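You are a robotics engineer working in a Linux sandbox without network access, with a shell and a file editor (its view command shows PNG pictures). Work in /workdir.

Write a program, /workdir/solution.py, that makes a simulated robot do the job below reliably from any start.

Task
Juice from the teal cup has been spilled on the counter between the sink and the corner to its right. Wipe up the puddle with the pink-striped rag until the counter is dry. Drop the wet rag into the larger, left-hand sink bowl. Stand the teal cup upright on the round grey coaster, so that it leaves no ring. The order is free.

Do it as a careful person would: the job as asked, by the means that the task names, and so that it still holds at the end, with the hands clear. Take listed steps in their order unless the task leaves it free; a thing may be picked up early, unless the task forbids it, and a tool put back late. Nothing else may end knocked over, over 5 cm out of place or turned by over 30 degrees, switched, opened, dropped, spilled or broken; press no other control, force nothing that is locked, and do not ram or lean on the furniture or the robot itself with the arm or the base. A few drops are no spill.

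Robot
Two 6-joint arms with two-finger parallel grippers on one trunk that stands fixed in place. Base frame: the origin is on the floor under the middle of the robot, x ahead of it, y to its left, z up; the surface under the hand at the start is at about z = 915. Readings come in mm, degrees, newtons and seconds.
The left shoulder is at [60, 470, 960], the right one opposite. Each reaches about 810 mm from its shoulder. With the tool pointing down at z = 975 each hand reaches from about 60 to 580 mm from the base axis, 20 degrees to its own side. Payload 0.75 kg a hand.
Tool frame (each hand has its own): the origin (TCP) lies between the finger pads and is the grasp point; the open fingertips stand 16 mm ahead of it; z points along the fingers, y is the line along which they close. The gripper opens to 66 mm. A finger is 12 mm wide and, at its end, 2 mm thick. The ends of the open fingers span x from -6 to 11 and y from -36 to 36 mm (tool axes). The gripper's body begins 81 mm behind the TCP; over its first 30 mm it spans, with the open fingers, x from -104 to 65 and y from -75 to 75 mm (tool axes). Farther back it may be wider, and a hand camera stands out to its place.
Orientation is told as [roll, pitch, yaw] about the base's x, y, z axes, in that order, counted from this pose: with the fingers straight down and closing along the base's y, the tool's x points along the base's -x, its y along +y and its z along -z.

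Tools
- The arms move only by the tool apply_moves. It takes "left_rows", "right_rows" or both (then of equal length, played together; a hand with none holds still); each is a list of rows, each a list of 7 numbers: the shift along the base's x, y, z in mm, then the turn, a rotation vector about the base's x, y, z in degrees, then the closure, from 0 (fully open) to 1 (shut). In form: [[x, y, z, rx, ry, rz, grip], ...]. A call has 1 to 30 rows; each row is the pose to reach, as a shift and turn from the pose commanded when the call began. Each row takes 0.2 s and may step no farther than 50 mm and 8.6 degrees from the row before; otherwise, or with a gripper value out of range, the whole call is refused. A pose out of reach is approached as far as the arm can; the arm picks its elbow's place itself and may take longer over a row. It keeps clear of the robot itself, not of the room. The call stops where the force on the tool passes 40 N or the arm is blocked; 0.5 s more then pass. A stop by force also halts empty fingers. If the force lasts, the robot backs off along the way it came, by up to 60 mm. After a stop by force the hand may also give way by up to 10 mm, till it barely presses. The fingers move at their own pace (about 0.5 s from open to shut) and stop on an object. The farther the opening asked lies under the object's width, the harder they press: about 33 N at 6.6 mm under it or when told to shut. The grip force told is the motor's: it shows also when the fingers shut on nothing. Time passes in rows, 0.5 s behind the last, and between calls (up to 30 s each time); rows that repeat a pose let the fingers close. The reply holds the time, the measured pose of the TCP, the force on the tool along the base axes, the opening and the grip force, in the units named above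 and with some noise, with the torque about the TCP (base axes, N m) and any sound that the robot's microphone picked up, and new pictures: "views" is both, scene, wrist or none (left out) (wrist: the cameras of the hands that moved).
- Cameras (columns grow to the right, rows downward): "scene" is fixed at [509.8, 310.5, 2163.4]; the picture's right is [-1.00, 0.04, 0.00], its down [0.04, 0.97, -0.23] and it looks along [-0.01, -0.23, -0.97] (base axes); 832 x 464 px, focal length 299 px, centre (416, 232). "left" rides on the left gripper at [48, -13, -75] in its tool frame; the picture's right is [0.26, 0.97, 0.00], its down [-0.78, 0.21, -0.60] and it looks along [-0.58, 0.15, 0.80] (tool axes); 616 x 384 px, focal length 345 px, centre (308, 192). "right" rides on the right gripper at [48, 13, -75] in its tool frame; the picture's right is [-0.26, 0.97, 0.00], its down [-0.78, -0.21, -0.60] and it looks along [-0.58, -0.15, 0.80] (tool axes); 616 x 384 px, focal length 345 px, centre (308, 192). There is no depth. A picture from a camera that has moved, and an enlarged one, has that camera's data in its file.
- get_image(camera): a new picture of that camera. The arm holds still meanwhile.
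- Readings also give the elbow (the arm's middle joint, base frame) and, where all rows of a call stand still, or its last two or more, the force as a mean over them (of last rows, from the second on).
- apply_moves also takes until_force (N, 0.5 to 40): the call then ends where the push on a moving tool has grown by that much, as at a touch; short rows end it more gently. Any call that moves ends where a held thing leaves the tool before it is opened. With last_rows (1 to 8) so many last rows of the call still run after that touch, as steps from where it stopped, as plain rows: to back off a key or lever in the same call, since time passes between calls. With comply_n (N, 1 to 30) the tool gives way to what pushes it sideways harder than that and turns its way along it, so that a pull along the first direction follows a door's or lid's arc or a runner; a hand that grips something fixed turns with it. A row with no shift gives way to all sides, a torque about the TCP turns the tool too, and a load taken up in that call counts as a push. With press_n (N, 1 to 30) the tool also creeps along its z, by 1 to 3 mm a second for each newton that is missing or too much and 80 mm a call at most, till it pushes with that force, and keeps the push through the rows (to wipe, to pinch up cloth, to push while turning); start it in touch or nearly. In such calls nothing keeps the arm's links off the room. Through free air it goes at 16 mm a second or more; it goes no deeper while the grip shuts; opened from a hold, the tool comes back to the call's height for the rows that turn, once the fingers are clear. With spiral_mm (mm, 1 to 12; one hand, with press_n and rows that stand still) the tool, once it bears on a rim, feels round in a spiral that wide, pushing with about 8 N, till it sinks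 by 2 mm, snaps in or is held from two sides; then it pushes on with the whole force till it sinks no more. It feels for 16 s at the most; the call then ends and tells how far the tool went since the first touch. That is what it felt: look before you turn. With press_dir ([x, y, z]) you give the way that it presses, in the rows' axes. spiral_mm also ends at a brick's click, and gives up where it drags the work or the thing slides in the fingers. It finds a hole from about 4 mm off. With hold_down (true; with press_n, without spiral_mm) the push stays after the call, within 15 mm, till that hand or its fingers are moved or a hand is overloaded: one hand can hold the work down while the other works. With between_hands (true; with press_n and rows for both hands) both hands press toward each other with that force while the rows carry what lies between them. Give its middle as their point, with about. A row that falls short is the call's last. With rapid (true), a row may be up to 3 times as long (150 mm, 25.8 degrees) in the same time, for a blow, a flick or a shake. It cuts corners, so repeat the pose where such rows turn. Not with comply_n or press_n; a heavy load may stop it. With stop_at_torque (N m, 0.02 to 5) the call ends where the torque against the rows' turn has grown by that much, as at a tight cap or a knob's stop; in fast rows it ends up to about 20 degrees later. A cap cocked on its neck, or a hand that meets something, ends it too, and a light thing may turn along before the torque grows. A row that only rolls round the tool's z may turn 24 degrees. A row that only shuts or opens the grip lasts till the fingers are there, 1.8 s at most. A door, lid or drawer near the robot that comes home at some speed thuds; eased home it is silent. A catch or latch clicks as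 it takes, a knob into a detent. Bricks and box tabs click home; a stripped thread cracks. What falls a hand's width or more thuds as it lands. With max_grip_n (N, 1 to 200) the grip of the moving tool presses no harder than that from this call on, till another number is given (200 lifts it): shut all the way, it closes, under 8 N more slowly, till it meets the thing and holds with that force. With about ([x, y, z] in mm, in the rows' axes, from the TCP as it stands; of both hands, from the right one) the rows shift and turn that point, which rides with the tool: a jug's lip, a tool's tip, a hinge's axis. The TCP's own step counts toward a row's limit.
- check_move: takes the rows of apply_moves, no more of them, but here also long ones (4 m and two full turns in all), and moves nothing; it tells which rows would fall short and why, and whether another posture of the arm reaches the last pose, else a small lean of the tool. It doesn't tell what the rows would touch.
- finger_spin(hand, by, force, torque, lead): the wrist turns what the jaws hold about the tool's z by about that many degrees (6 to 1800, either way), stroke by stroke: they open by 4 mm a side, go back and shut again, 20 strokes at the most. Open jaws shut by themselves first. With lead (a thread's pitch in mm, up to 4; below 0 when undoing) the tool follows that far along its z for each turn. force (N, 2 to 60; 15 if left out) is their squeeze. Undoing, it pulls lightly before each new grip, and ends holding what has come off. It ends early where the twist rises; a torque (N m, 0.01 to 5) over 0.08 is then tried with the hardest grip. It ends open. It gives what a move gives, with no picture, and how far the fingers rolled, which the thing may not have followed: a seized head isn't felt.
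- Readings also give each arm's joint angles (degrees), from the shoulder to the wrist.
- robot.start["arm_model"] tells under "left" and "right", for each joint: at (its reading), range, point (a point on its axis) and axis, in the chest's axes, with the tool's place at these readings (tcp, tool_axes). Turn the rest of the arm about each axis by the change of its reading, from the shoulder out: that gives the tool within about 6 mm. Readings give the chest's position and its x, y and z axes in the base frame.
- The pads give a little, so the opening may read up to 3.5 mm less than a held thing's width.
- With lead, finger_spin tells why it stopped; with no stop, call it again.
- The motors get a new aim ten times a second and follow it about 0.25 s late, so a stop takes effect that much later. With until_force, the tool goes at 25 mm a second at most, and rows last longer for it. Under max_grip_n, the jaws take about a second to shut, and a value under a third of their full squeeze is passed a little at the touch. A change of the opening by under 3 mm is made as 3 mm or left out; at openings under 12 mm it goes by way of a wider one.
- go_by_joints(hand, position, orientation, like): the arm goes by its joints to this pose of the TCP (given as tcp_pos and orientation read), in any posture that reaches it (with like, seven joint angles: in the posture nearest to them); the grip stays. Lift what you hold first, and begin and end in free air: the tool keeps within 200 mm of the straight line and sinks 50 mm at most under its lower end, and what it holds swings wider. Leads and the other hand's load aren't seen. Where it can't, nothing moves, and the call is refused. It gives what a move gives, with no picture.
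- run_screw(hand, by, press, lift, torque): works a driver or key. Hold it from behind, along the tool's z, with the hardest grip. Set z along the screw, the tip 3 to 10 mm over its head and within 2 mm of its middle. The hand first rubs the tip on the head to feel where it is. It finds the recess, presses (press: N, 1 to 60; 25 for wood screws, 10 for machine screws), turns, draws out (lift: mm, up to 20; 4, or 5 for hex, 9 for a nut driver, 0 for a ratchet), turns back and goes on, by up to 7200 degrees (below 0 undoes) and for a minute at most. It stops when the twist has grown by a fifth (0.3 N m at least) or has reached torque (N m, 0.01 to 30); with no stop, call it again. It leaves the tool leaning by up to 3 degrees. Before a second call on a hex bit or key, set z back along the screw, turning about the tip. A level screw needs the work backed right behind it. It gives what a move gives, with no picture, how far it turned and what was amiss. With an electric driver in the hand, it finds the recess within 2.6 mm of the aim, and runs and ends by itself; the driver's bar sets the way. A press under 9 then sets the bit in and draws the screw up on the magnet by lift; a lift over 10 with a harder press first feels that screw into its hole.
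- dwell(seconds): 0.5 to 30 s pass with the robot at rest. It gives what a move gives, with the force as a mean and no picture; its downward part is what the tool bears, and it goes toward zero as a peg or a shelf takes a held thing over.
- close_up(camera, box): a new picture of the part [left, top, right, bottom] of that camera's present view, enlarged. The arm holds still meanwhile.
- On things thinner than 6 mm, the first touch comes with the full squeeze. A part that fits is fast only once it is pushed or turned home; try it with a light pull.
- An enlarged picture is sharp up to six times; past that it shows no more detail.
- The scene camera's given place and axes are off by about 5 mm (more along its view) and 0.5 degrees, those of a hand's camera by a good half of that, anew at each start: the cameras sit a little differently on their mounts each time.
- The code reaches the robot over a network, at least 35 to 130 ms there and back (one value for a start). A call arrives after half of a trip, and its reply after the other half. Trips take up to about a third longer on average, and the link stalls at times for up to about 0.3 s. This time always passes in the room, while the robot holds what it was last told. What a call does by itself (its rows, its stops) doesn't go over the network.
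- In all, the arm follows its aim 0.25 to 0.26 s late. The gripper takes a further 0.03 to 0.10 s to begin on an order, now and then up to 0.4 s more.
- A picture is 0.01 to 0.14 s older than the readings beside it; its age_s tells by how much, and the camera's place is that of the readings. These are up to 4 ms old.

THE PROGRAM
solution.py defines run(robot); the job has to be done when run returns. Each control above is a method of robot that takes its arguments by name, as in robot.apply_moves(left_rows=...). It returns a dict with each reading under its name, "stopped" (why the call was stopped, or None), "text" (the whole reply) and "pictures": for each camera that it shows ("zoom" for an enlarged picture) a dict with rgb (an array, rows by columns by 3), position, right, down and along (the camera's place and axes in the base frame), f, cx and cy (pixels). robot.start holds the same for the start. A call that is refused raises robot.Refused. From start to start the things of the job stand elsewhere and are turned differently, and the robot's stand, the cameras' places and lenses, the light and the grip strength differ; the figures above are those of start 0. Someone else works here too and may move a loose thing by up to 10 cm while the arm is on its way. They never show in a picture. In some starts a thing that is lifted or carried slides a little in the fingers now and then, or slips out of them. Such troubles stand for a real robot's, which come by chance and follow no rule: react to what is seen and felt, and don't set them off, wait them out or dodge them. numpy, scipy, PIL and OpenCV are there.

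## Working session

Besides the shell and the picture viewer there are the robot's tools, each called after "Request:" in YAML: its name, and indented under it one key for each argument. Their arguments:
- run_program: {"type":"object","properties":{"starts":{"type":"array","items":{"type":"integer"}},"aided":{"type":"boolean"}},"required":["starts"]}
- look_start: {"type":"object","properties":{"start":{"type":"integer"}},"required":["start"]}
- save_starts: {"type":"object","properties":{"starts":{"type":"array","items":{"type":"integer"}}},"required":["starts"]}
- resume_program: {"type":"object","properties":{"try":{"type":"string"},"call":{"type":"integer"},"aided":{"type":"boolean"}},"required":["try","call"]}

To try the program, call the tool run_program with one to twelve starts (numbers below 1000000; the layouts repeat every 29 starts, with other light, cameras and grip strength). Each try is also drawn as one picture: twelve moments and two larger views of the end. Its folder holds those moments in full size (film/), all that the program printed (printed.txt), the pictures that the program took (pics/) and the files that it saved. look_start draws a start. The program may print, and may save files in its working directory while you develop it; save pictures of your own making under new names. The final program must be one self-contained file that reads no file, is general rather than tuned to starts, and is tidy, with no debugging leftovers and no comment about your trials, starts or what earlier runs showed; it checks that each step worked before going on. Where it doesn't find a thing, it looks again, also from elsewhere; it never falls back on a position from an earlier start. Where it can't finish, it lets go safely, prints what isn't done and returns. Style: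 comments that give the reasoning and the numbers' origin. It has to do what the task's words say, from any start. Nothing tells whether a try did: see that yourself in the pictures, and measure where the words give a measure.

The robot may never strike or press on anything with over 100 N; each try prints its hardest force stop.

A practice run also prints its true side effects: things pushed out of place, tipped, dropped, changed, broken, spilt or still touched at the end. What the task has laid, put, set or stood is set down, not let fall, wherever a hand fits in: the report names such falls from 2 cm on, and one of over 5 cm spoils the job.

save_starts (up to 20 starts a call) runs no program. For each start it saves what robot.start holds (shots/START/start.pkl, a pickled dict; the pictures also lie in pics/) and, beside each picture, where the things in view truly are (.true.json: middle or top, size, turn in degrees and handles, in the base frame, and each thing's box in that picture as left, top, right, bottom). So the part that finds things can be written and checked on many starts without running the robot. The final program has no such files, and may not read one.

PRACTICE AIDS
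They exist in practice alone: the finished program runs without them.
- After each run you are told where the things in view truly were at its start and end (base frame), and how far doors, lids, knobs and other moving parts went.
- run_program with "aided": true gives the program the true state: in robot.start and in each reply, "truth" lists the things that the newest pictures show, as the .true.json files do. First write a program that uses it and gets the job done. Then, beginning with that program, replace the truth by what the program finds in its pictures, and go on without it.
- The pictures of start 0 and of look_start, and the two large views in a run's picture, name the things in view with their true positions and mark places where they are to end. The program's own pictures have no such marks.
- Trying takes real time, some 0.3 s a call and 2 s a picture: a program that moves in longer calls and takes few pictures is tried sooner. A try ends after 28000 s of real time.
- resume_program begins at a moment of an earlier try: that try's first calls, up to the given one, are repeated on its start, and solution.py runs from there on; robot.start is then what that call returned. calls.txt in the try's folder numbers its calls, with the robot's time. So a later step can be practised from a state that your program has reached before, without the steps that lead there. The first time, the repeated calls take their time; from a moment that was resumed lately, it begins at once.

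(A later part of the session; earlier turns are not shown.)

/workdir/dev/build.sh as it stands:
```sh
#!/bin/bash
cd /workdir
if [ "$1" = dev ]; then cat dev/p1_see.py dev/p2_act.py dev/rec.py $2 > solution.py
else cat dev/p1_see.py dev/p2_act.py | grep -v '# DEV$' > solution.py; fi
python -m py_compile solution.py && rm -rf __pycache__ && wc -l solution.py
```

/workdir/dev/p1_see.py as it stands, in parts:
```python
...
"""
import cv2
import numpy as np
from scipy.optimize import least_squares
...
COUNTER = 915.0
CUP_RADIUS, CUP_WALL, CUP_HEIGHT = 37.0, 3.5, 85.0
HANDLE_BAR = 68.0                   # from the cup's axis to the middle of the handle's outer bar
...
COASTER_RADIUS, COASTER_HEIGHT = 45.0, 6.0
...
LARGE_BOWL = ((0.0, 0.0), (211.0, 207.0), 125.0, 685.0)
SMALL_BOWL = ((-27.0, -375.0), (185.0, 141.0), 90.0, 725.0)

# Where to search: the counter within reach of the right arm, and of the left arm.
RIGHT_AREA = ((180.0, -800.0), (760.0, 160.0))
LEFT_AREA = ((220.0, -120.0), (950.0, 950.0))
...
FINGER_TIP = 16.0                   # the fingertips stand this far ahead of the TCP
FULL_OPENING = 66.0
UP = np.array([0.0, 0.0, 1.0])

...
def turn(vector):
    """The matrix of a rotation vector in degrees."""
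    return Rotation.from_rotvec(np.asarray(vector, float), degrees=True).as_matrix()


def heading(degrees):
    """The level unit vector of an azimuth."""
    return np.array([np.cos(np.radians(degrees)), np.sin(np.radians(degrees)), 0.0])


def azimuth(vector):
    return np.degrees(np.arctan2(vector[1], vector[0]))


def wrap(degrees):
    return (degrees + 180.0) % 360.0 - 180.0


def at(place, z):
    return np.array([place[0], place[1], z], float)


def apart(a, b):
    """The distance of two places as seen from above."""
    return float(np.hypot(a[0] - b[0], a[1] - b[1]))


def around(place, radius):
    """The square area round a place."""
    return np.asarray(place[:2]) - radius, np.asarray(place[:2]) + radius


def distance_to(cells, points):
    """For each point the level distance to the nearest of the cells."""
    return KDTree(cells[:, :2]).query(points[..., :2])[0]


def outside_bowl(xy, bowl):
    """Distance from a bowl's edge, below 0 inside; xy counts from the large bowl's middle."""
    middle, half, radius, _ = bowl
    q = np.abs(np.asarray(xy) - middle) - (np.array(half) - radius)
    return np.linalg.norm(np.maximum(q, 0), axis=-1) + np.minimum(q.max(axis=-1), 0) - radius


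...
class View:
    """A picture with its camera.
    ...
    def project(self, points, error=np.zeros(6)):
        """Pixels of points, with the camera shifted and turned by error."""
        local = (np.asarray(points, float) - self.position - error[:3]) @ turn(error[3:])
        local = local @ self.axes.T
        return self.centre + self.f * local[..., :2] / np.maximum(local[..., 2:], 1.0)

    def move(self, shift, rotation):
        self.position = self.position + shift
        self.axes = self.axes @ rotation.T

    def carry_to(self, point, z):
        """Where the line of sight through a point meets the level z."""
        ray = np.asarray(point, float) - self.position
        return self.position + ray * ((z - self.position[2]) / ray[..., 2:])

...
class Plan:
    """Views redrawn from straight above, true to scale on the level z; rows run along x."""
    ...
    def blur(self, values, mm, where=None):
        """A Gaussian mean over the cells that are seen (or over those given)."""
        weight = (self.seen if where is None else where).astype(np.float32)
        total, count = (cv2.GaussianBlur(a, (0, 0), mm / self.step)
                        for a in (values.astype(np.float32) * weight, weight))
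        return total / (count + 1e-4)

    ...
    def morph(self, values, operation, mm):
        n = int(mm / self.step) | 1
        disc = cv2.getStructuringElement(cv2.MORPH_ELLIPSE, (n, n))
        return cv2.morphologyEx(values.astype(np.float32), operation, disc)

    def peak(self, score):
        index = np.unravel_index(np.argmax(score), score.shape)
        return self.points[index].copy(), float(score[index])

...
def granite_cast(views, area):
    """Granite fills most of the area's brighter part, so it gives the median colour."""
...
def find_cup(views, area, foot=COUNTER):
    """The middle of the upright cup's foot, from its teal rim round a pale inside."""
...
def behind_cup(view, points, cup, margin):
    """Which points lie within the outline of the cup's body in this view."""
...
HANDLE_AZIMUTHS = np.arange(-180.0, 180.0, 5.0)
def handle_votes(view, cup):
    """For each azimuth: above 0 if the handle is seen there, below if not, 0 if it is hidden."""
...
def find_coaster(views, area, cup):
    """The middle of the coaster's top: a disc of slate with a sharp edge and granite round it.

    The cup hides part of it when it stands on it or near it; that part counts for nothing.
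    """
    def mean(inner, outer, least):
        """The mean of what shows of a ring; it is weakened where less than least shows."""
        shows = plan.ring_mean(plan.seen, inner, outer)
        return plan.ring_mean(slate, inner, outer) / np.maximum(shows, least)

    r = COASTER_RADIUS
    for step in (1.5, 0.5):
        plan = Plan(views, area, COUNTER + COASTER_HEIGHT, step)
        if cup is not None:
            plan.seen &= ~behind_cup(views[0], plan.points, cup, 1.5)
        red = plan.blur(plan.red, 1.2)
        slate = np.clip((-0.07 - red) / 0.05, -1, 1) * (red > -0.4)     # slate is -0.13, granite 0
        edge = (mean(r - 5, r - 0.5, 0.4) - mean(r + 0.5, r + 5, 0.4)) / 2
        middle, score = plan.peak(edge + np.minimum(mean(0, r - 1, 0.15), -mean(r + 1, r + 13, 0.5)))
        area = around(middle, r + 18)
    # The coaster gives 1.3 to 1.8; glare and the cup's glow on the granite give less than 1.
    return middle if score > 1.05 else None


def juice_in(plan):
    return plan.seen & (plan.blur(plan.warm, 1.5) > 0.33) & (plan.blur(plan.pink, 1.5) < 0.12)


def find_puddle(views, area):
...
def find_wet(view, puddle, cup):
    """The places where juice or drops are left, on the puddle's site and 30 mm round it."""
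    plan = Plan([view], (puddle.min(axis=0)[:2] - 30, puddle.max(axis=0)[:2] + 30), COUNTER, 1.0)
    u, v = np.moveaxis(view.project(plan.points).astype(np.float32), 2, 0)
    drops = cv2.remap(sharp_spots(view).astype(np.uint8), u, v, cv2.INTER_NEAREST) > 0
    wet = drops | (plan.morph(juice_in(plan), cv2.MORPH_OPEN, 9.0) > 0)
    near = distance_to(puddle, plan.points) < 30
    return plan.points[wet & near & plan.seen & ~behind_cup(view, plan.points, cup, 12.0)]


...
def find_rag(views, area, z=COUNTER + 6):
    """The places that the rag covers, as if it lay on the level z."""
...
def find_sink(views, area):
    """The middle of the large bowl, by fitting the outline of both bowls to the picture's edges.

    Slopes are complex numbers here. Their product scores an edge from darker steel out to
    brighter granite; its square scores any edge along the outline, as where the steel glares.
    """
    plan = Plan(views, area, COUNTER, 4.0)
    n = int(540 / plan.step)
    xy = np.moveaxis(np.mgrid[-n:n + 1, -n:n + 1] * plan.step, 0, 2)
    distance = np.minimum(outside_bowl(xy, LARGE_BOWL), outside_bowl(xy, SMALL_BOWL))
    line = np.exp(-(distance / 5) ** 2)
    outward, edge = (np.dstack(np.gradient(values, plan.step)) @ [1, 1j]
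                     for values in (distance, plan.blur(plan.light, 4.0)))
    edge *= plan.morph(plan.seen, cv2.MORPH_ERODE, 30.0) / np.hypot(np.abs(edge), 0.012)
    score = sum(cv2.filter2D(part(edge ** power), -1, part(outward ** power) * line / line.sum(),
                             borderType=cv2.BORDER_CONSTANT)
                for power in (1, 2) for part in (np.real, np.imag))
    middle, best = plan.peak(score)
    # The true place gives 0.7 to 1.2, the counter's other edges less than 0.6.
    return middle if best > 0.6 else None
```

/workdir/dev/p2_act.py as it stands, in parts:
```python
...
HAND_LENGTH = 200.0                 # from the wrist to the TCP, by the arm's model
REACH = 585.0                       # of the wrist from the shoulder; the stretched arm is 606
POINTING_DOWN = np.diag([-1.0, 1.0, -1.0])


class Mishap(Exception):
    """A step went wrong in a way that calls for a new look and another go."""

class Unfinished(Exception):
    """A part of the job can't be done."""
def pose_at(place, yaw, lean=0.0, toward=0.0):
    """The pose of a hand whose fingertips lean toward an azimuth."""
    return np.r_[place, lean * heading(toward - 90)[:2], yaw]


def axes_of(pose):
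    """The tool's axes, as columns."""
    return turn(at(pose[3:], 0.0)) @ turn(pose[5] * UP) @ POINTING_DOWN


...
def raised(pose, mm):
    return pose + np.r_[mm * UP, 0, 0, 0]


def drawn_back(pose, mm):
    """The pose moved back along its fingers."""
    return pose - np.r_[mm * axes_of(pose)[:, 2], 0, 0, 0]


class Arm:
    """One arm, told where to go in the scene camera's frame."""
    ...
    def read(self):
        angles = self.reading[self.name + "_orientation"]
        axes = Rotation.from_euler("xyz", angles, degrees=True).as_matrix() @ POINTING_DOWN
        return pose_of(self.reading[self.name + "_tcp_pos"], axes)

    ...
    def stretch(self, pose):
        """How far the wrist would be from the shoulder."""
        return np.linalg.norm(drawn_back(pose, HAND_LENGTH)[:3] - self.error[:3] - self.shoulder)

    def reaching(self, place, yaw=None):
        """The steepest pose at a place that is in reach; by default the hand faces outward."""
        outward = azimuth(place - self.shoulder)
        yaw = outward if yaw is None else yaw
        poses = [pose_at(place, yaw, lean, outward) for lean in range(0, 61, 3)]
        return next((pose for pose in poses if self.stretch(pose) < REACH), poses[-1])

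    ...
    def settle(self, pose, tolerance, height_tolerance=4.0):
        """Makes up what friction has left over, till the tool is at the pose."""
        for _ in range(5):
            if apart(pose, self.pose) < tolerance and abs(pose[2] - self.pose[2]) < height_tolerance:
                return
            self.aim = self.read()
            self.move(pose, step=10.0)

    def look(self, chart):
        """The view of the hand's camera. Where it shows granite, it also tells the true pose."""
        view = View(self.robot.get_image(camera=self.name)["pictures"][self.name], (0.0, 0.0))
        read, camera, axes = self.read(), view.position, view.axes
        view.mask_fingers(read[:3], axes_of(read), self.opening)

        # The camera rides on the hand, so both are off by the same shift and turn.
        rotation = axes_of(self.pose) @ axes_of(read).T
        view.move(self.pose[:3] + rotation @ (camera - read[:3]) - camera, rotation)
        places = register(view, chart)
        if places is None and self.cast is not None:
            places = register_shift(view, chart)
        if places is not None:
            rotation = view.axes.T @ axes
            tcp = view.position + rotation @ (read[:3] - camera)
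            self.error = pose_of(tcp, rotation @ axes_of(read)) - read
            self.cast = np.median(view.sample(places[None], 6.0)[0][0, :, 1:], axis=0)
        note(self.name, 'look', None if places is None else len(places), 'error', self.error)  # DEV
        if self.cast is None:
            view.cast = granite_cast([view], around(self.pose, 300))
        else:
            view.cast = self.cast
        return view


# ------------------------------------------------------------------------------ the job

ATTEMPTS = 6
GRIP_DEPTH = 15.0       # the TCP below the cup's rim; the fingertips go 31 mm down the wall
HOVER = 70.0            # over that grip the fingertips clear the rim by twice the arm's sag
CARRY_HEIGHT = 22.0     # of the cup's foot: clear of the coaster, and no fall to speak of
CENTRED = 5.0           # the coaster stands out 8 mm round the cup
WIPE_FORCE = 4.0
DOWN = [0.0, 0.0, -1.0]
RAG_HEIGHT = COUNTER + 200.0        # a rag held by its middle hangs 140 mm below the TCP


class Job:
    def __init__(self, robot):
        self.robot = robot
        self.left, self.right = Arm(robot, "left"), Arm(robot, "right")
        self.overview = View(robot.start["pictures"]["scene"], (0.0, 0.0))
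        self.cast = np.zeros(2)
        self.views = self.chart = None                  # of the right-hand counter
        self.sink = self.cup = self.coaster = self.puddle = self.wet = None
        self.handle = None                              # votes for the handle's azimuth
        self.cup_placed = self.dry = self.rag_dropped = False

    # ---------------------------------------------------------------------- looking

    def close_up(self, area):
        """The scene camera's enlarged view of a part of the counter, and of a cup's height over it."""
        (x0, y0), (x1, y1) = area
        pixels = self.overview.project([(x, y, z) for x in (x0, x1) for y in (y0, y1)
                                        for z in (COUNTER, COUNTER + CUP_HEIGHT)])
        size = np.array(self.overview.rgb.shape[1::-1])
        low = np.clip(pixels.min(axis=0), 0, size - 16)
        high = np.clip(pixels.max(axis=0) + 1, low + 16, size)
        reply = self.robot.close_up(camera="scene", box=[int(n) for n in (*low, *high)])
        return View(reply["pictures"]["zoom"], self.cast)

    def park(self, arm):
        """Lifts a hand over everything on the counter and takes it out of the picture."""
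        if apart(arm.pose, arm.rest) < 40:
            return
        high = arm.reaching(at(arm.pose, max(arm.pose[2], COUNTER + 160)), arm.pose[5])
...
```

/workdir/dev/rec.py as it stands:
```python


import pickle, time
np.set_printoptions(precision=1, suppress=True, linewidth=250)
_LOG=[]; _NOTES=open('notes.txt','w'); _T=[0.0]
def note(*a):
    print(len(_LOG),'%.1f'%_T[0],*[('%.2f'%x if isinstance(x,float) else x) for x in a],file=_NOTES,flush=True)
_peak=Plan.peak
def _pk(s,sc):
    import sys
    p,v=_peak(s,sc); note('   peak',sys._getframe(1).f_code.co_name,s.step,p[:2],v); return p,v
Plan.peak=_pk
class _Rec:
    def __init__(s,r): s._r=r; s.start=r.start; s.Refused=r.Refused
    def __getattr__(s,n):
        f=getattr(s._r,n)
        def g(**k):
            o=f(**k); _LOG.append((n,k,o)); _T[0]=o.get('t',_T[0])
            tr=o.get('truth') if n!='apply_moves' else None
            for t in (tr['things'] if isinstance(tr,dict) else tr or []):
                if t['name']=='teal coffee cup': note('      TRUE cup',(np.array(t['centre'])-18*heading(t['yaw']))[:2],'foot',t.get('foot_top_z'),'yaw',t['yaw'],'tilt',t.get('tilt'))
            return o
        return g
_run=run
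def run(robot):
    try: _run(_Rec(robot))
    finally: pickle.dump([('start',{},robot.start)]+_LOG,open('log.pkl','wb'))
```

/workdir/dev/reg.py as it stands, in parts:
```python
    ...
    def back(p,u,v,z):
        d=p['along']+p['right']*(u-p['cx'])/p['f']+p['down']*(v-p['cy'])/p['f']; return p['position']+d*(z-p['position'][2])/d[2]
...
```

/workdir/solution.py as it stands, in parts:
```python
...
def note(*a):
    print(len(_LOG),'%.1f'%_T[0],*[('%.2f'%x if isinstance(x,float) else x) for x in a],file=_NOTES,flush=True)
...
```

```bash
cd /workdir && cp dev/p2_act.py dev/p2_act_v1.py && cp dev/p1_see.py dev/p1_see_v1.py && python - <<'E'
import re
p='dev/p1_see.py'; s=open(p).read()
old=s[s.index('        if cup is not None:\n            plan.seen &= ~behind_cup'):s.index('def juice_in')]
new='''        red = plan.blur(plan.red, 1.2)
        # Where the glaze blurs into the granite, it looks like slate; so 2 mm round it go too.
        plan.seen &= (~behind_cup(views[0], plan.points, cup, 1.5)
                      & (plan.morph(red < -0.35, cv2.MORPH_DILATE, 4.0) == 0))
        slate = np.clip((-0.07 - red) / 0.05, -1, 1)            # slate is -0.13, granite 0
        edge = (mean(r - 5, r - 0.5, 0.3) - mean(r + 0.5, r + 5, 0.4)) / 2
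        middle, score = plan.peak(edge + np.minimum(mean(0, r - 1, 0.1), -mean(r + 1, r + 13, 0.5)))
        area = around(middle, r + 18)
    # The coaster gives 1.1 to 1.9; glare and the cup's glow on the granite give less than 0.9.
    return middle if score > 0.9 else None


'''
s=s.replace(old,new)
s=s.replace('FULL_OPENING = 66.0\n','')
s=s.replace('''SMALL_BOWL = ((-27.0, -375.0), (185.0, 141.0), 90.0, 725.0)
''','''SMALL_BOWL = ((-27.0, -375.0), (185.0, 141.0), 90.0, 725.0)
''')
s=s.replace('''def outside_bowl(xy, bowl):
    """Distance from a bowl's edge, below 0 inside; xy counts from the large bowl's middle."""
    middle, half, radius, _ = bowl
    q = np.abs(np.asarray(xy) - middle) - (np.array(half) - radius)
    return np.linalg.norm(np.maximum(q, 0), axis=-1) + np.minimum(q.max(axis=-1), 0) - radius
''','''def outside(places, bowls=(LARGE_BOWL, SMALL_BOWL)):
    """Distance from the bowls' edges, below 0 inside; places count from the large bowl's middle."""
    def distance(middle, half, radius, _):
        q = np.abs(places[..., :2] - middle) - (np.array(half) - radius)
        return np.linalg.norm(np.maximum(q, 0), axis=-1) + np.minimum(q.max(axis=-1), 0) - radius

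    return np.min([distance(*bowl) for bowl in bowls], axis=0)
''')
s=s.replace('''    xy = np.moveaxis(np.mgrid[-n:n + 1, -n:n + 1] * plan.step, 0, 2)
    distance = np.minimum(outside_bowl(xy, LARGE_BOWL), outside_bowl(xy, SMALL_BOWL))
''','''    distance = outside(np.moveaxis(np.mgrid[-n:n + 1, -n:n + 1] * plan.step, 0, 2))
''')
open(p,'w').write(s)

p='dev/p2_act.py'; s=open(p).read()
head=s[:s.index('# ------------------------------------------------------------------------------ the job')]
head=head.replace('''POINTING_DOWN = np.diag([-1.0, 1.0, -1.0])
''','''POINTING_DOWN = np.diag([-1.0, 1.0, -1.0])
# The outline of the gripper's body and camera, 81 mm behind the TCP, and the open fingertips.
HAND_OUTLINE = np.array([(x, side * y, z) for side in (-1, 1) for x, y, z in (
    (-104, 40, -81), (-52, 58, -81), (0, 75, -81), (80, 40, -81), (0, 36, FINGER_TIP))])
''')
old=head[head.index('    def reaching(self'):head.index('    def move(self')]
head=head.replace(old,'''    def leaning(self, pose):
        """The pose, leant outward as far as it takes to reach it."""
        outward = pose_at(np.zeros(3), 0.0, 3.0, azimuth(pose[:3] - self.shoulder))
        steps = next((n for n in range(20) if self.stretch(pose + n * outward) < REACH), 20)
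        return pose + steps * outward

    def reaching(self, place, yaw=None):
        """The steepest pose at a place that is in reach; by default the hand faces outward."""
        return self.leaning(pose_at(place, azimuth(place - self.shoulder) if yaw is None else yaw))

''')
old=head[head.index('    def look(self'):head.index('    def look(self')+len('    def look(self')]
head=head.replace('    def look(self','''    def press(self, force, *poses, **options):
        """Moves while pressing straight down."""
        self.move(*poses, press_n=force, press_dir=[0.0, 0.0, -1.0], **options)

    def touch_down(self, force):
        """Sinks till the fingers, or what they hold, bear on what is under them."""
        for _ in range(6):
            height = self.pose[2]
            self.press(force, wait=5)
            if height - self.pose[2] < 2:               # through free air it sinks 7 to 20 mm
                return

    def look(self''')
job='''# ------------------------------------------------------------------------------ the job

ATTEMPTS = 8
GRIP_DEPTH = 15.0       # the TCP below the cup's rim; the fingertips go 31 mm down the wall
HOVER = 70.0            # over that grip the fingertips clear the rim by twice the arm's sag
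CARRY_HEIGHT = 30.0     # of the cup's foot: over the coaster even after a slide, and no great fall
CENTRED = 5.0           # the coaster stands out 8 mm round the cup
SET_FORCE, WIPE_FORCE = 3.0, 4.0    # just over what the arm can tell from its friction
RAG_HEIGHT = COUNTER + 200.0        # a rag held by its middle hangs 140 mm below the TCP


class Job:
    def __init__(self, robot):
        self.robot = robot
        self.left, self.right = Arm(robot, "left"), Arm(robot, "right")
        self.overview = View(robot.start["pictures"]["scene"], (0.0, 0.0))
        self.cast = np.zeros(2)
        self.views = self.chart = None                  # of the right-hand counter
        self.sink = self.cup = self.coaster = self.puddle = None
        self.handle = None                              # votes for the handle's azimuth
        self.wet = None                                 # the places that are still to be wiped
        self.cup_placed = self.dry = self.rag_dropped = False

    # ---------------------------------------------------------------------- looking

    def close_up(self, area):
        """The scene camera's enlarged view of a part of the counter, up to a cup's height."""
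        (x0, y0), (x1, y1) = area
        pixels = self.overview.project([(x, y, z) for x in (x0, x1) for y in (y0, y1)
                                        for z in (COUNTER, COUNTER + CUP_HEIGHT)])
        size = np.array(self.overview.rgb.shape[1::-1])
        low = np.clip(pixels.min(axis=0), 0, size - 16)
        high = np.clip(pixels.max(axis=0) + 1, low + 16, size)
        reply = self.robot.close_up(camera="scene", box=[int(n) for n in (*low, *high)])
        return View(reply["pictures"]["zoom"], self.cast)

    def park(self, arm):
        """Lifts a hand over everything on the counter and takes it out of the picture."""
        if apart(arm.pose, arm.rest) < 40:
            return
        high = arm.reaching(at(arm.pose, max(arm.pose[2], COUNTER + 160)), arm.pose[5])
        before_shoulder = pose_at(at(arm.shoulder + [240, 0, 0], arm.rest[2]), 0.0)
        way = [before_shoulder] if arm is self.left else []     # the left goes round the right hand
        arm.move(*([high] if high[2] > arm.pose[2] + 20 else []), *way, arm.rest, grip=0.0)

    def survey(self):
        """Parks both arms and takes the right-hand counter in two enlarged halves."""
        self.park(self.left)
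        self.park(self.right)
        (x0, y0), (x1, y1) = RIGHT_AREA
        middle = (y0 + y1) / 2
        self.views = [self.close_up(((x0 + 20, y0 + 30), (x1 - 40, middle + 20))),
                      self.close_up(((x0 + 20, middle - 20), (x1 - 40, y1 - 20)))]
        self.cast = granite_cast(self.views, RIGHT_AREA)
        for view in self.views:
            view.cast = self.cast
        self.chart = Plan(self.views, RIGHT_AREA, COUNTER, 1.5)

    def search(self, name, finder, arm, views, area):
        """Runs a finder on the views, and failing that on what a hand sees along the area."""
        found = finder(views, area)
        if found is None:
            views = []
            for y in np.arange(area[0][1] + 150, area[1][1] - 100, 160):
                place = np.array([arm.shoulder[0] + 220, y, COUNTER + 260])
                arm.move(arm.reaching(place, 0.0), grip=0.0)
                views.insert(0, arm.look(self.chart))
                found = finder(views, area)
                if found is not None and (arm is self.left or found[..., 1].mean() < y + 80):
                    break                                       # the whole of it has been in view
            self.park(arm)
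        if found is None:
            raise Unfinished(f"the {name} was not found")
        note('found', name, np.reshape(found, (-1, 3)).mean(axis=0), np.size(found) // 3)  # DEV
        return found

    def locate_cup(self):
        """Finds the cup and the coaster with the arms parked, and measures them enlarged."""
        self.survey()
        cup = self.search("upright cup", find_cup, self.right, self.views, RIGHT_AREA)
        view = self.close_up(around(cup, 80))
        # From under the cup only a narrow crescent of the coaster shows, so that is tried first.
        upper = find_cup([view], around(cup, 60), COUNTER + COASTER_HEIGHT)
        under = None if upper is None else find_coaster([view], around(upper, 80), upper)
        if under is not None and apart(upper, under) < COASTER_RADIUS:
            self.cup, self.coaster = upper, under
        else:
            sharper = find_cup([view], around(cup, 60))
            self.cup = cup if sharper is None else sharper
            self.coaster = self.search("coaster", partial(find_coaster, cup=self.cup),
                                       self.right, self.views, RIGHT_AREA)
        self.handle = handle_votes(view, self.cup)
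        self.cup_placed = apart(self.cup, self.coaster) < CENTRED
        note('cup', self.cup, 'coaster', self.coaster, 'off', apart(self.cup, self.coaster), 'handle', self.handle_azimuth)  # DEV

    @property
    def handle_azimuth(self):
        return HANDLE_AZIMUTHS[self.handle.argmax()]

    def crowding(self, pose):
        """By how many mm the hand at a pose would come too near the things at the back."""
        x, y, _ = (pose[:3] + HAND_OUTLINE @ axes_of(pose).T - self.sink).T
        # Counted from the large bowl's middle, the tap and the dish rack stand from 30 mm behind
        # it on and end 970 mm to its right; beyond that the blender stands 85 mm behind it.
        return max((x - np.where(y > -1000, 15, 60)).max(), 0)

    # ---------------------------------------------------------------------- the cup

    @staticmethod
    def wall_pose(foot, yaw, lean):
        """The hand astride the wall of a cup at this place; the cup is too wide to span.

        The cup is on the side away from the camera, which so keeps half of the rim in view.
        The hand leans only about the line along which it closes, so the cup stays upright.
        """
        place = foot + (CUP_RADIUS - CUP_WALL / 2) * heading(yaw + 90)
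        return pose_at(place + (CUP_HEIGHT - GRIP_DEPTH) * UP, yaw, lean, yaw)

    def awkwardness(self, pose):
        """A cost, in mm, of a pose on the cup's wall. Leaning, the camera sees the rim badly."""
        return (20 * max(self.right.stretch(raised(pose, CARRY_HEIGHT)) - REACH, 0)
                + 3 * self.crowding(pose) + 0.15 * abs(pose[5]) + 2 * np.linalg.norm(pose[3:5]))

    def choose_grasp(self):
        """Yaw and lean of the best grasp; 55 degrees keep the fingers off the handle."""
        grasps = [(yaw, lean) for yaw in range(-90, 121, 10) for lean in range(0, 31, 3)
                  if abs(wrap(yaw + 90 - self.handle_azimuth)) > 55]
        return min(grasps, key=lambda grasp: self.awkwardness(self.wall_pose(self.cup, *grasp)))

    def look_at_cup(self, must_see=True):
        """Measures the cup anew with the hand's camera; tells how far it is from where it was."""
        view = self.right.look(self.chart)
        cup = find_cup([view], around(self.cup, 150 if must_see else 70), self.cup[2])
        note('hand sees cup', cup)  # DEV
        if cup is None:
            if must_see:
                raise Mishap("the cup is no longer where it was")
            return 0.0
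        moved, self.cup = apart(cup, self.cup), cup
        self.handle = 0.5 * self.handle + handle_votes(view, cup)
        return moved

    def take_cup(self):
        """Grips the cup's wall and returns the grasp."""
        arm = self.right
        # From 50 mm short of the cup and 90 mm over it, it shows whole between the open fingers.
        arm.move(arm.reaching(self.cup + [-50, 0, CUP_HEIGHT + 90], 0.0), grip=0.0)
        self.look_at_cup()
        for _ in range(ATTEMPTS):
            # Opened to 46 mm, the inner finger clears the far wall. Someone may move the cup,
            # so the hand goes down only where it is seen to stay.
            grasp = self.choose_grasp()
            arm.move(arm.leaning(raised(self.wall_pose(self.cup, *grasp), HOVER)), grip=0.3)
            if self.look_at_cup() > 5:
                continue
            over_rim = raised(self.wall_pose(self.cup, *grasp), GRIP_DEPTH + FINGER_TIP + 15)
            arm.settle(arm.leaning(over_rim), 5.0, 6.0)
            if self.look_at_cup() < 5:
                break
            arm.move(arm.leaning(raised(over_rim, 25)))
        else:
            raise Mishap("the cup doesn't stay in place")
        pose = self.wall_pose(self.cup, *grasp)
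        note('grasp', grasp)  # DEV
        arm.move(pose, step=15.0)
        arm.settle(pose, 3.0)
        # From so low the fingers may hide the rim; their opening tells whether they have it.
        if self.look_at_cup(must_see=False) > 12:
            raise Mishap("the cup has moved under the hand")
        arm.move(grip=1.0, wait=4)
        if not (arm.holds and arm.opening < 12):
            raise Mishap("the fingers didn't close on the cup's wall")
        self.look_at_cup(must_see=False)                # the pads turn it a little as they close
        return grasp

    def choose_turn(self, grasp):
        """By how much to turn the held cup, so that its handle ends out of the rag's way."""
        yaw, lean = grasp

        def cost(new_yaw):
            bar = self.coaster + HANDLE_BAR * heading(self.handle_azimuth + new_yaw - yaw)
            # The wiping hand takes 50 mm, and the rag trails as far again.
            in_the_way = 0 if self.wet is None else max(100 - distance_to(self.wet, bar), 0)
            return (self.awkwardness(self.wall_pose(self.coaster, new_yaw, lean))
                    + 0.3 * abs(new_yaw - yaw) + 2 * in_the_way)

        return min(range(-120, 121, 10), key=cost) - yaw

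    def carrying_pose(self, foot, degrees=0.0):
        """The pose that takes the held cup from where it was last seen to a place, turned."""
        pose, rotation = self.right.pose, turn(degrees * UP)
        return np.r_[foot + rotation @ (pose[:3] - self.cup), rotation[:2, :2] @ pose[3:5],
                     pose[5] + degrees]

    def carry_cup(self, grasp):
        """Carries the held cup low over the counter and stands it on the coaster's middle."""
        arm, degrees, level = self.right, self.choose_turn(grasp), COUNTER + CARRY_HEIGHT
        lifted = self.carrying_pose(at(self.cup, level))
        # The hand turns only on the second half, away from the things at the back.
        halfway = self.carrying_pose(at((self.cup + self.coaster) / 2, level))
        goal = self.carrying_pose(self.coaster, degrees)
        arm.move(lifted, step=10.0)
        arm.settle(lifted, 15.0, 6.0)
        arm.move(halfway, step=20.0)
        arm.settle(halfway, 15.0, 8.0)
        arm.move(raised(goal, level - self.coaster[2]), step=20.0)
        for _ in range(3):
            if not arm.holds:
                raise Mishap("the cup has slipped out of the fingers")
            arm.look(self.chart)
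            arm.settle(raised(goal, 13), 2.0, 5.0)
            arm.settle(raised(goal, 7), 2.0)
            arm.touch_down(SET_FORCE)
            # Standing, the cup has its rim at a known level, however it hung before.
            self.cup = self.coaster
            if self.look_at_cup(must_see=False) < CENTRED / 2:
                return
            goal = self.carrying_pose(self.coaster)
            arm.settle(raised(arm.pose, 12), 15.0)
        arm.touch_down(SET_FORCE)

    def release_cup(self):
        """Opens the hand half, as the cup's inside allows, and draws the fingers out upwards."""
        arm = self.right
        arm.move(grip=0.5, wait=3)
        clear = COUNTER + COASTER_HEIGHT + CUP_HEIGHT + FINGER_TIP + 35
        arm.move(arm.leaning(raised(arm.pose, max(clear - arm.pose[2], 0))), step=20.0)

    def place_cup(self):
        """One go at the cup. Tells whether it was seen to stand on the coaster."""
        self.locate_cup()
        if self.cup_placed:
            return True
        try:
            self.carry_cup(self.take_cup())
        except Mishap:
            if self.right.holds:
                self.right.touch_down(SET_FORCE)
            raise
        finally:
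            self.release_cup()
        return False

    # ---------------------------------------------------------------------- taking the rag

    def rag_on_counter(self, views, area):
        """The rag's places on the counter in front of the rack, or None."""
        rag = find_rag(views, area)
        if rag is not None:
            rag = rag[(outside(rag - self.sink) > 5) & (rag[:, 0] < self.sink[0] + 20)]
        return rag if rag is not None and len(rag) > 200 else None     # 8 square cm to pinch

    def rag_in_bowl(self, view, bowl):
        """The rag's places on the floor of a bowl, or None."""
        middle, half, _, floor = bowl
        middle = self.sink[:2] + middle
        rag = find_rag([view], (middle - half, middle + half), floor + 6)
        if rag is None:
            return None
        # Seen at a slant, a rag on the counter or in the other bowl may line up with this floor.
        within = outside(view.carry_to(rag, COUNTER) - self.sink, [bowl]) < -10
        return rag if within.mean() > 0.9 else None

    def over_bowl(self, bowl):
        """The left hand 110 mm before the large bowl's middle, where it clears the tap."""
        return self.left.reaching(at(self.sink[:2] + [-110, bowl[0][1]], RAG_HEIGHT), 0.0)

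    def locate_rag(self):
        """The rag's places, wherever it may have fallen."""
        self.survey()
        corner = self.sink[:2] + 220
        view = self.close_up((self.sink[:2] - [300, 560], corner))
        rag = self.rag_in_bowl(view, LARGE_BOWL)
        if rag is None:
            rag = self.rag_on_counter(self.views + [view], (RIGHT_AREA[0], corner))
        if rag is None:
            rag = self.rag_in_bowl(view, SMALL_BOWL)
        for bowl in (LARGE_BOWL, SMALL_BOWL):
            if rag is None:
                self.left.move(self.over_bowl(bowl))
                rag = self.rag_in_bowl(self.left.look(self.chart), bowl)
        self.park(self.left)
        if rag is None:
            rag = self.search("rag", self.rag_on_counter, self.right, self.views, RIGHT_AREA)
        note('rag', rag.mean(axis=0), len(rag))  # DEV
        return rag

    def choose_pinch(self, arm, rag):
        """The pose with the fingertips on the rag, as near its middle as the hand has room."""
        middle = rag.mean(axis=0)

        def tightness(pose):
            outline = pose[:3] + HAND_OUTLINE @ axes_of(pose).T
            if middle[2] < COUNTER:
                # Near its floor a bowl is 25 mm narrower on each side.
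                return self.crowding(pose) + max(outside(outline - self.sink).max() + 40, 0)
            cup = np.inf if self.cup is None else distance_to(outline, self.cup)
            return self.crowding(pose) + max(CUP_RADIUS + 25 - cup, 0)

        outward = azimuth(middle - arm.shoulder)
        poses = [arm.reaching(spot + FINGER_TIP * UP, outward + yaw)
                 for spot in rag[::len(rag) // 150 + 1] for yaw in (0, -45, 45, -90, 90)]
        pose = min(poses, key=lambda pose: (apart(pose, middle) + 10 * tightness(pose)
                                            + 0.3 * abs(pose[5] - outward)))
        if tightness(pose) > 20:
            raise Unfinished("the rag lies where no hand fits")
        return pose

    def pinch(self, arm, rag):
        """Presses the open fingers on the rag, shuts them on the fold between and lifts it."""
        pose = self.choose_pinch(arm, rag)
        # From 135 mm over the counter and a little short of the rag, most of it is in view.
        above = at(pose, COUNTER + 135) - 25 * heading(pose[5])
        arm.move(arm.reaching(above + 40 * UP, pose[5]), arm.reaching(above, pose[5]), grip=0.0)
        seen = find_rag([arm.look(self.chart)], around(pose, 200), rag[0, 2])
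        note('pinch', pose, 'seen', None if seen is None else (len(seen), float(np.mean(distance_to(rag, seen) < 30)), float(distance_to(seen, pose))))  # DEV
        if seen is None or distance_to(seen, pose) > 30:
            raise Mishap("the rag is no longer where it was")
        arm.move(arm.leaning(raised(pose, 70)), raised(pose, 27), step=25.0)
        arm.move(raised(pose, 12), step=10.0)
        arm.touch_down(WIPE_FORCE)
        arm.press(WIPE_FORCE, grip=1.0, wait=6)
        arm.move(arm.leaning(raised(pose, 70)), arm.reaching(at(above, RAG_HEIGHT), pose[5]),
                 step=25.0)
        self.check_rag(arm)

    @staticmethod
    def check_rag(arm):
        if not arm.holds:
            raise Mishap(f"the rag is not in the {arm.name} hand")

    # ---------------------------------------------------------------------- wiping

    def wiping_pose(self, place, z):
        """The wiping hand at a place, kept off the cup and the rack.

        Turned sideways the hand is narrowest towards the rack. Its lean takes the body 25 mm
        farther off the rack and lifts the camera over the cup's rim.
        """
        place = np.array([min(place[0], self.sink[0] - 48), place[1], z])
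        if self.cup is not None:
            bar = self.cup + HANDLE_BAR * heading(self.handle_azimuth)
            for thing, room in ((self.cup, CUP_RADIUS + 50), (bar, 50)):
                place += max(room - apart(place, thing), 0) * heading(azimuth(place - thing))
        return pose_at(place, 90.0, 20.0, -35.0)

    @staticmethod
    def strokes(wet, axis):
        """Places of a zigzag over the wet cells, in lanes along x (axis 0) or y (axis 1)."""
        middle = (wet.min(axis=0) + wet.max(axis=0))[:2] / 2
        half = np.maximum(np.ptp(wet, axis=0)[:2] / 2, 25.0)
        across = half[1 - axis] - 12                    # the pressed wad is wider than a lane
        places = []
        for number, lane in enumerate(np.linspace(-across, across, int(2 * across / 30) + 2)):
            for end in (1, -1) if number % 2 == 0 else (-1, 1):
                offset = [end * (half[axis] + 5), lane]
                places.append(middle + (offset if axis == 0 else offset[::-1]))
        return places

    def wipe_once(self):
        """Lands the rag on the side away from the cup, then wipes crosswise under pressure."""
        arm, wet = self.right, self.wet
        landing = np.array([wet[:, 0].mean(), wet[:, 1].max() + 10])
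        places = self.strokes(wet, 1) + self.strokes(wet, 0) + [landing]
        arm.move(self.wiping_pose(landing + [-20, 50], RAG_HEIGHT - 15))
        arm.move(self.wiping_pose(landing, COUNTER + 52), step=25.0)
        self.check_rag(arm)
        arm.touch_down(WIPE_FORCE)
        arm.press(WIPE_FORCE, *(self.wiping_pose(place, arm.pose[2]) for place in places), step=20.0)
        arm.move(self.wiping_pose(landing + [-20, 20], RAG_HEIGHT - 15))
        self.check_rag(arm)

    def hidden_margin(self, pose, place):
        """How far the right arm at a pose stays off a place, as the scene camera sees it."""
        shoulder, wrist = self.right.shoulder, drawn_back(pose, HAND_LENGTH)[:3]
        span = np.linalg.norm(wrist - shoulder)
        upward = np.cross(np.cross(wrist - shoulder, UP), wrist - shoulder)
        # Upper arm and forearm are 303 mm long, and the elbow is up.
        elbow = ((shoulder + wrist) / 2
                 + np.sqrt(max(303.0 ** 2 - span ** 2 / 4, 0)) * upward / np.linalg.norm(upward))
        parts = ((elbow, wrist, 50), (wrist, pose[:3], 105), (pose[:3], pose[:3] - 140 * UP, 90))
        return min(apart(self.overview.carry_to(point, COUNTER), place) - 1.2 * radius
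                   for a, b, radius in parts for point in np.linspace(a, b, 6))

    def look_for_wet(self):
        """Holds the rag aside, over the counter, and looks for what is left of the puddle."""
        arm, middle = self.right, self.puddle.mean(axis=0)
        places = [np.array([self.sink[0] - x, self.sink[1] - y, RAG_HEIGHT])
                  for x in (130, 170, 210) for y in range(600, 860, 40)]
        # A margin of 75 mm frees the puddle's site; of such poses the one nearest the shoulder.
        arm.move(max(map(arm.reaching, places),
                     key=lambda pose: min(self.hidden_margin(pose, middle), 75) - pose[1] / 100))
        note('margin', self.hidden_margin(arm.pose, middle))  # DEV
        self.check_rag(arm)
        return find_wet(self.close_up(around(middle, 65)), self.puddle, self.cup)

    def wipe(self):
        for _ in range(5):
            self.wipe_once()
            self.wet = self.look_for_wet()
            note('wet', len(self.wet), self.wet.mean(axis=0) if len(self.wet) else '')  # DEV
            self.dry = len(self.wet) < 5                # square mm; less than one drop
            if self.dry:
                break
        self.wet = None

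    # ---------------------------------------------------------------------- the rag to the sink

    def hand_over(self):
        """The left hand comes in nearly level and takes the rag just under the right fingers."""
        def poses(y):
            # 185 mm before the large bowl's middle, a falling rag lands well on the counter.
            place = np.array([self.sink[0] - 185, y, RAG_HEIGHT - 10])
            return pose_at(place, 90.0, 35.0, 90.0), pose_at(place - 55 * UP, -90.0, 75.0, -90.0)

        left, right = self.left, self.right
        # Both go by their readings here, which agree within a few millimetres.
        left.error = right.error = np.r_[right.error[:3], 0, 0, 0]
        giving, taking = min((poses(self.sink[1] - y) for y in range(610, 760, 10)),
                             key=lambda pair: max(right.stretch(pair[0]), left.stretch(pair[1])))
        right.move(giving)
        right.settle(giving, 6.0, 6.0)
        for depth in (5, 25, -10):
            self.check_rag(right)
            left.move(drawn_back(taking, 130), grip=0.0)
            left.move(drawn_back(taking, 60), drawn_back(taking, -depth), step=15.0)
            left.look(self.chart)  # DEV
            left.move(grip=1.0, wait=3)
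            if left.holds:
                right.move(grip=0.0, wait=3)
                right.move(drawn_back(giving, 90), step=25.0)
                return
        left.move(drawn_back(taking, 130), grip=0.0)
        raise Mishap("the left hand didn't get hold of the rag")

    def drop_rag(self):
        """Takes the rag over the sink, lowers it into the large bowl and lets go."""
        arm, over = self.left, self.over_bowl(LARGE_BOWL)
        if arm.pose[1] < self.sink[1] - 520:
            # The hand turns upright before the sink, well in front of the dish rack.
            arm.move(arm.reaching(at(self.sink[:2] - [140, 480], RAG_HEIGHT + 10)))
        arm.move(over)
        self.check_rag(arm)
        high, low = (arm.reaching(at(self.sink[:2] - [x, 10], COUNTER + z), 0.0)
                     for x, z in ((55, 45), (40, -20)))
        arm.move(high, low)
        arm.move(grip=0.0, wait=6)
        for _ in range(3):
            arm.move(high, over)
            if self.rag_in_bowl(arm.look(self.chart), LARGE_BOWL) is not None:
                return
            note('rag not seen in bowl')  # DEV
            arm.move(high, low, high, low, step=48.0)   # shakes off cloth that hangs on a finger
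        arm.move(high, over)

    def use_rag(self):
        """One go at the rag, from where it is. Tells whether it was seen in the large bowl."""
        left, right = self.left, self.right
        if not (left.holds or right.holds):
            rag = self.locate_rag()
            self.rag_dropped = rag[0, 2] < SMALL_BOWL[3]
            if self.rag_dropped:
                return True
            # Only the right hand reaches the puddle; after the wiping the nearer hand will do.
            self.pinch(left if self.wet is None and rag[:, 1].mean() > 0 else right, rag)
        if self.wet is not None:
            self.wipe()
        if not left.holds:
            self.hand_over()
        self.drop_rag()
        return False

    # ---------------------------------------------------------------------- all of it

    def find_sink(self):
        self.survey()
        self.sink = self.search("sink", find_sink, self.left, [self.close_up(LEFT_AREA)], LEFT_AREA)
        return True

    def find_puddle(self):
        self.puddle = self.wet = self.search("puddle", find_puddle, self.right, self.views,
                                             RIGHT_AREA)
        return True

    def let_go(self):
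        """Lays down a rag that is still held, and takes the hands away."""
        for arm in (self.left, self.right):
            with suppress(Mishap, self.robot.Refused):
                if arm.holds:
                    arm.move(arm.reaching(at(arm.pose, min(arm.pose[2], COUNTER + 70)), arm.pose[5]))
                    arm.move(grip=0.0, wait=3)
                self.park(arm)

    def persist(self, step):
        """Repeats a step till it tells that it is done, or lets go when it can't be."""
        for _ in range(ATTEMPTS):
            try:
                if step():
                    return True
            except Mishap as mishap:
                print(f"Once more: {mishap}.")
            except (Unfinished, self.robot.Refused) as trouble:
                print(f"Given up: {trouble}.")
                break
        self.let_go()
        return False

    def do(self):
        """The cup goes first, out of the rag's way; at the end it is checked once more."""
        if not self.persist(self.find_sink):
            return
        puddle_found = self.persist(self.find_puddle)
        self.persist(self.place_cup)
        if puddle_found:
            self.persist(self.use_rag)
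            self.persist(self.place_cup)


def run(robot):
    job = Job(robot)
    job.do()
    for done, what in ((job.dry, "the counter is not wiped dry"),
                       (job.rag_dropped, "the rag is not in the large bowl"),
                       (job.cup_placed, "the cup is not on the middle of the coaster")):
        if not done:
            print(f"Not done: {what}.")
'''
open(p,'w').write(head+job)
p='dev/p1_see.py'; s=open(p).read()
s=s.replace('import cv2\nimport numpy','from contextlib import suppress\nfrom functools import partial\n\nimport cv2\nimport numpy')
s=s.replace('''    near = distance_to(puddle, plan.points) < 30
    return plan.points[wet & near & plan.seen & ~behind_cup(view, plan.points, cup, 12.0)]''','''    if cup is not None:
        wet &= ~behind_cup(view, plan.points, cup, 12.0)
    return plan.points[wet & plan.seen & (distance_to(puddle, plan.points) < 30)]''')
open(p,'w').write(s)
E
dev/build.sh dev; grep -n "outside_bowl" solution.py
```

```text
1143 solution.py
```

```bash
cd /workdir && sed -i 's/for y in range(600, 860, 40)\]/for y in range(600, 761, 40)]/' dev/p2_act.py && dev/build.sh dev
```

```text
1143 solution.py
```

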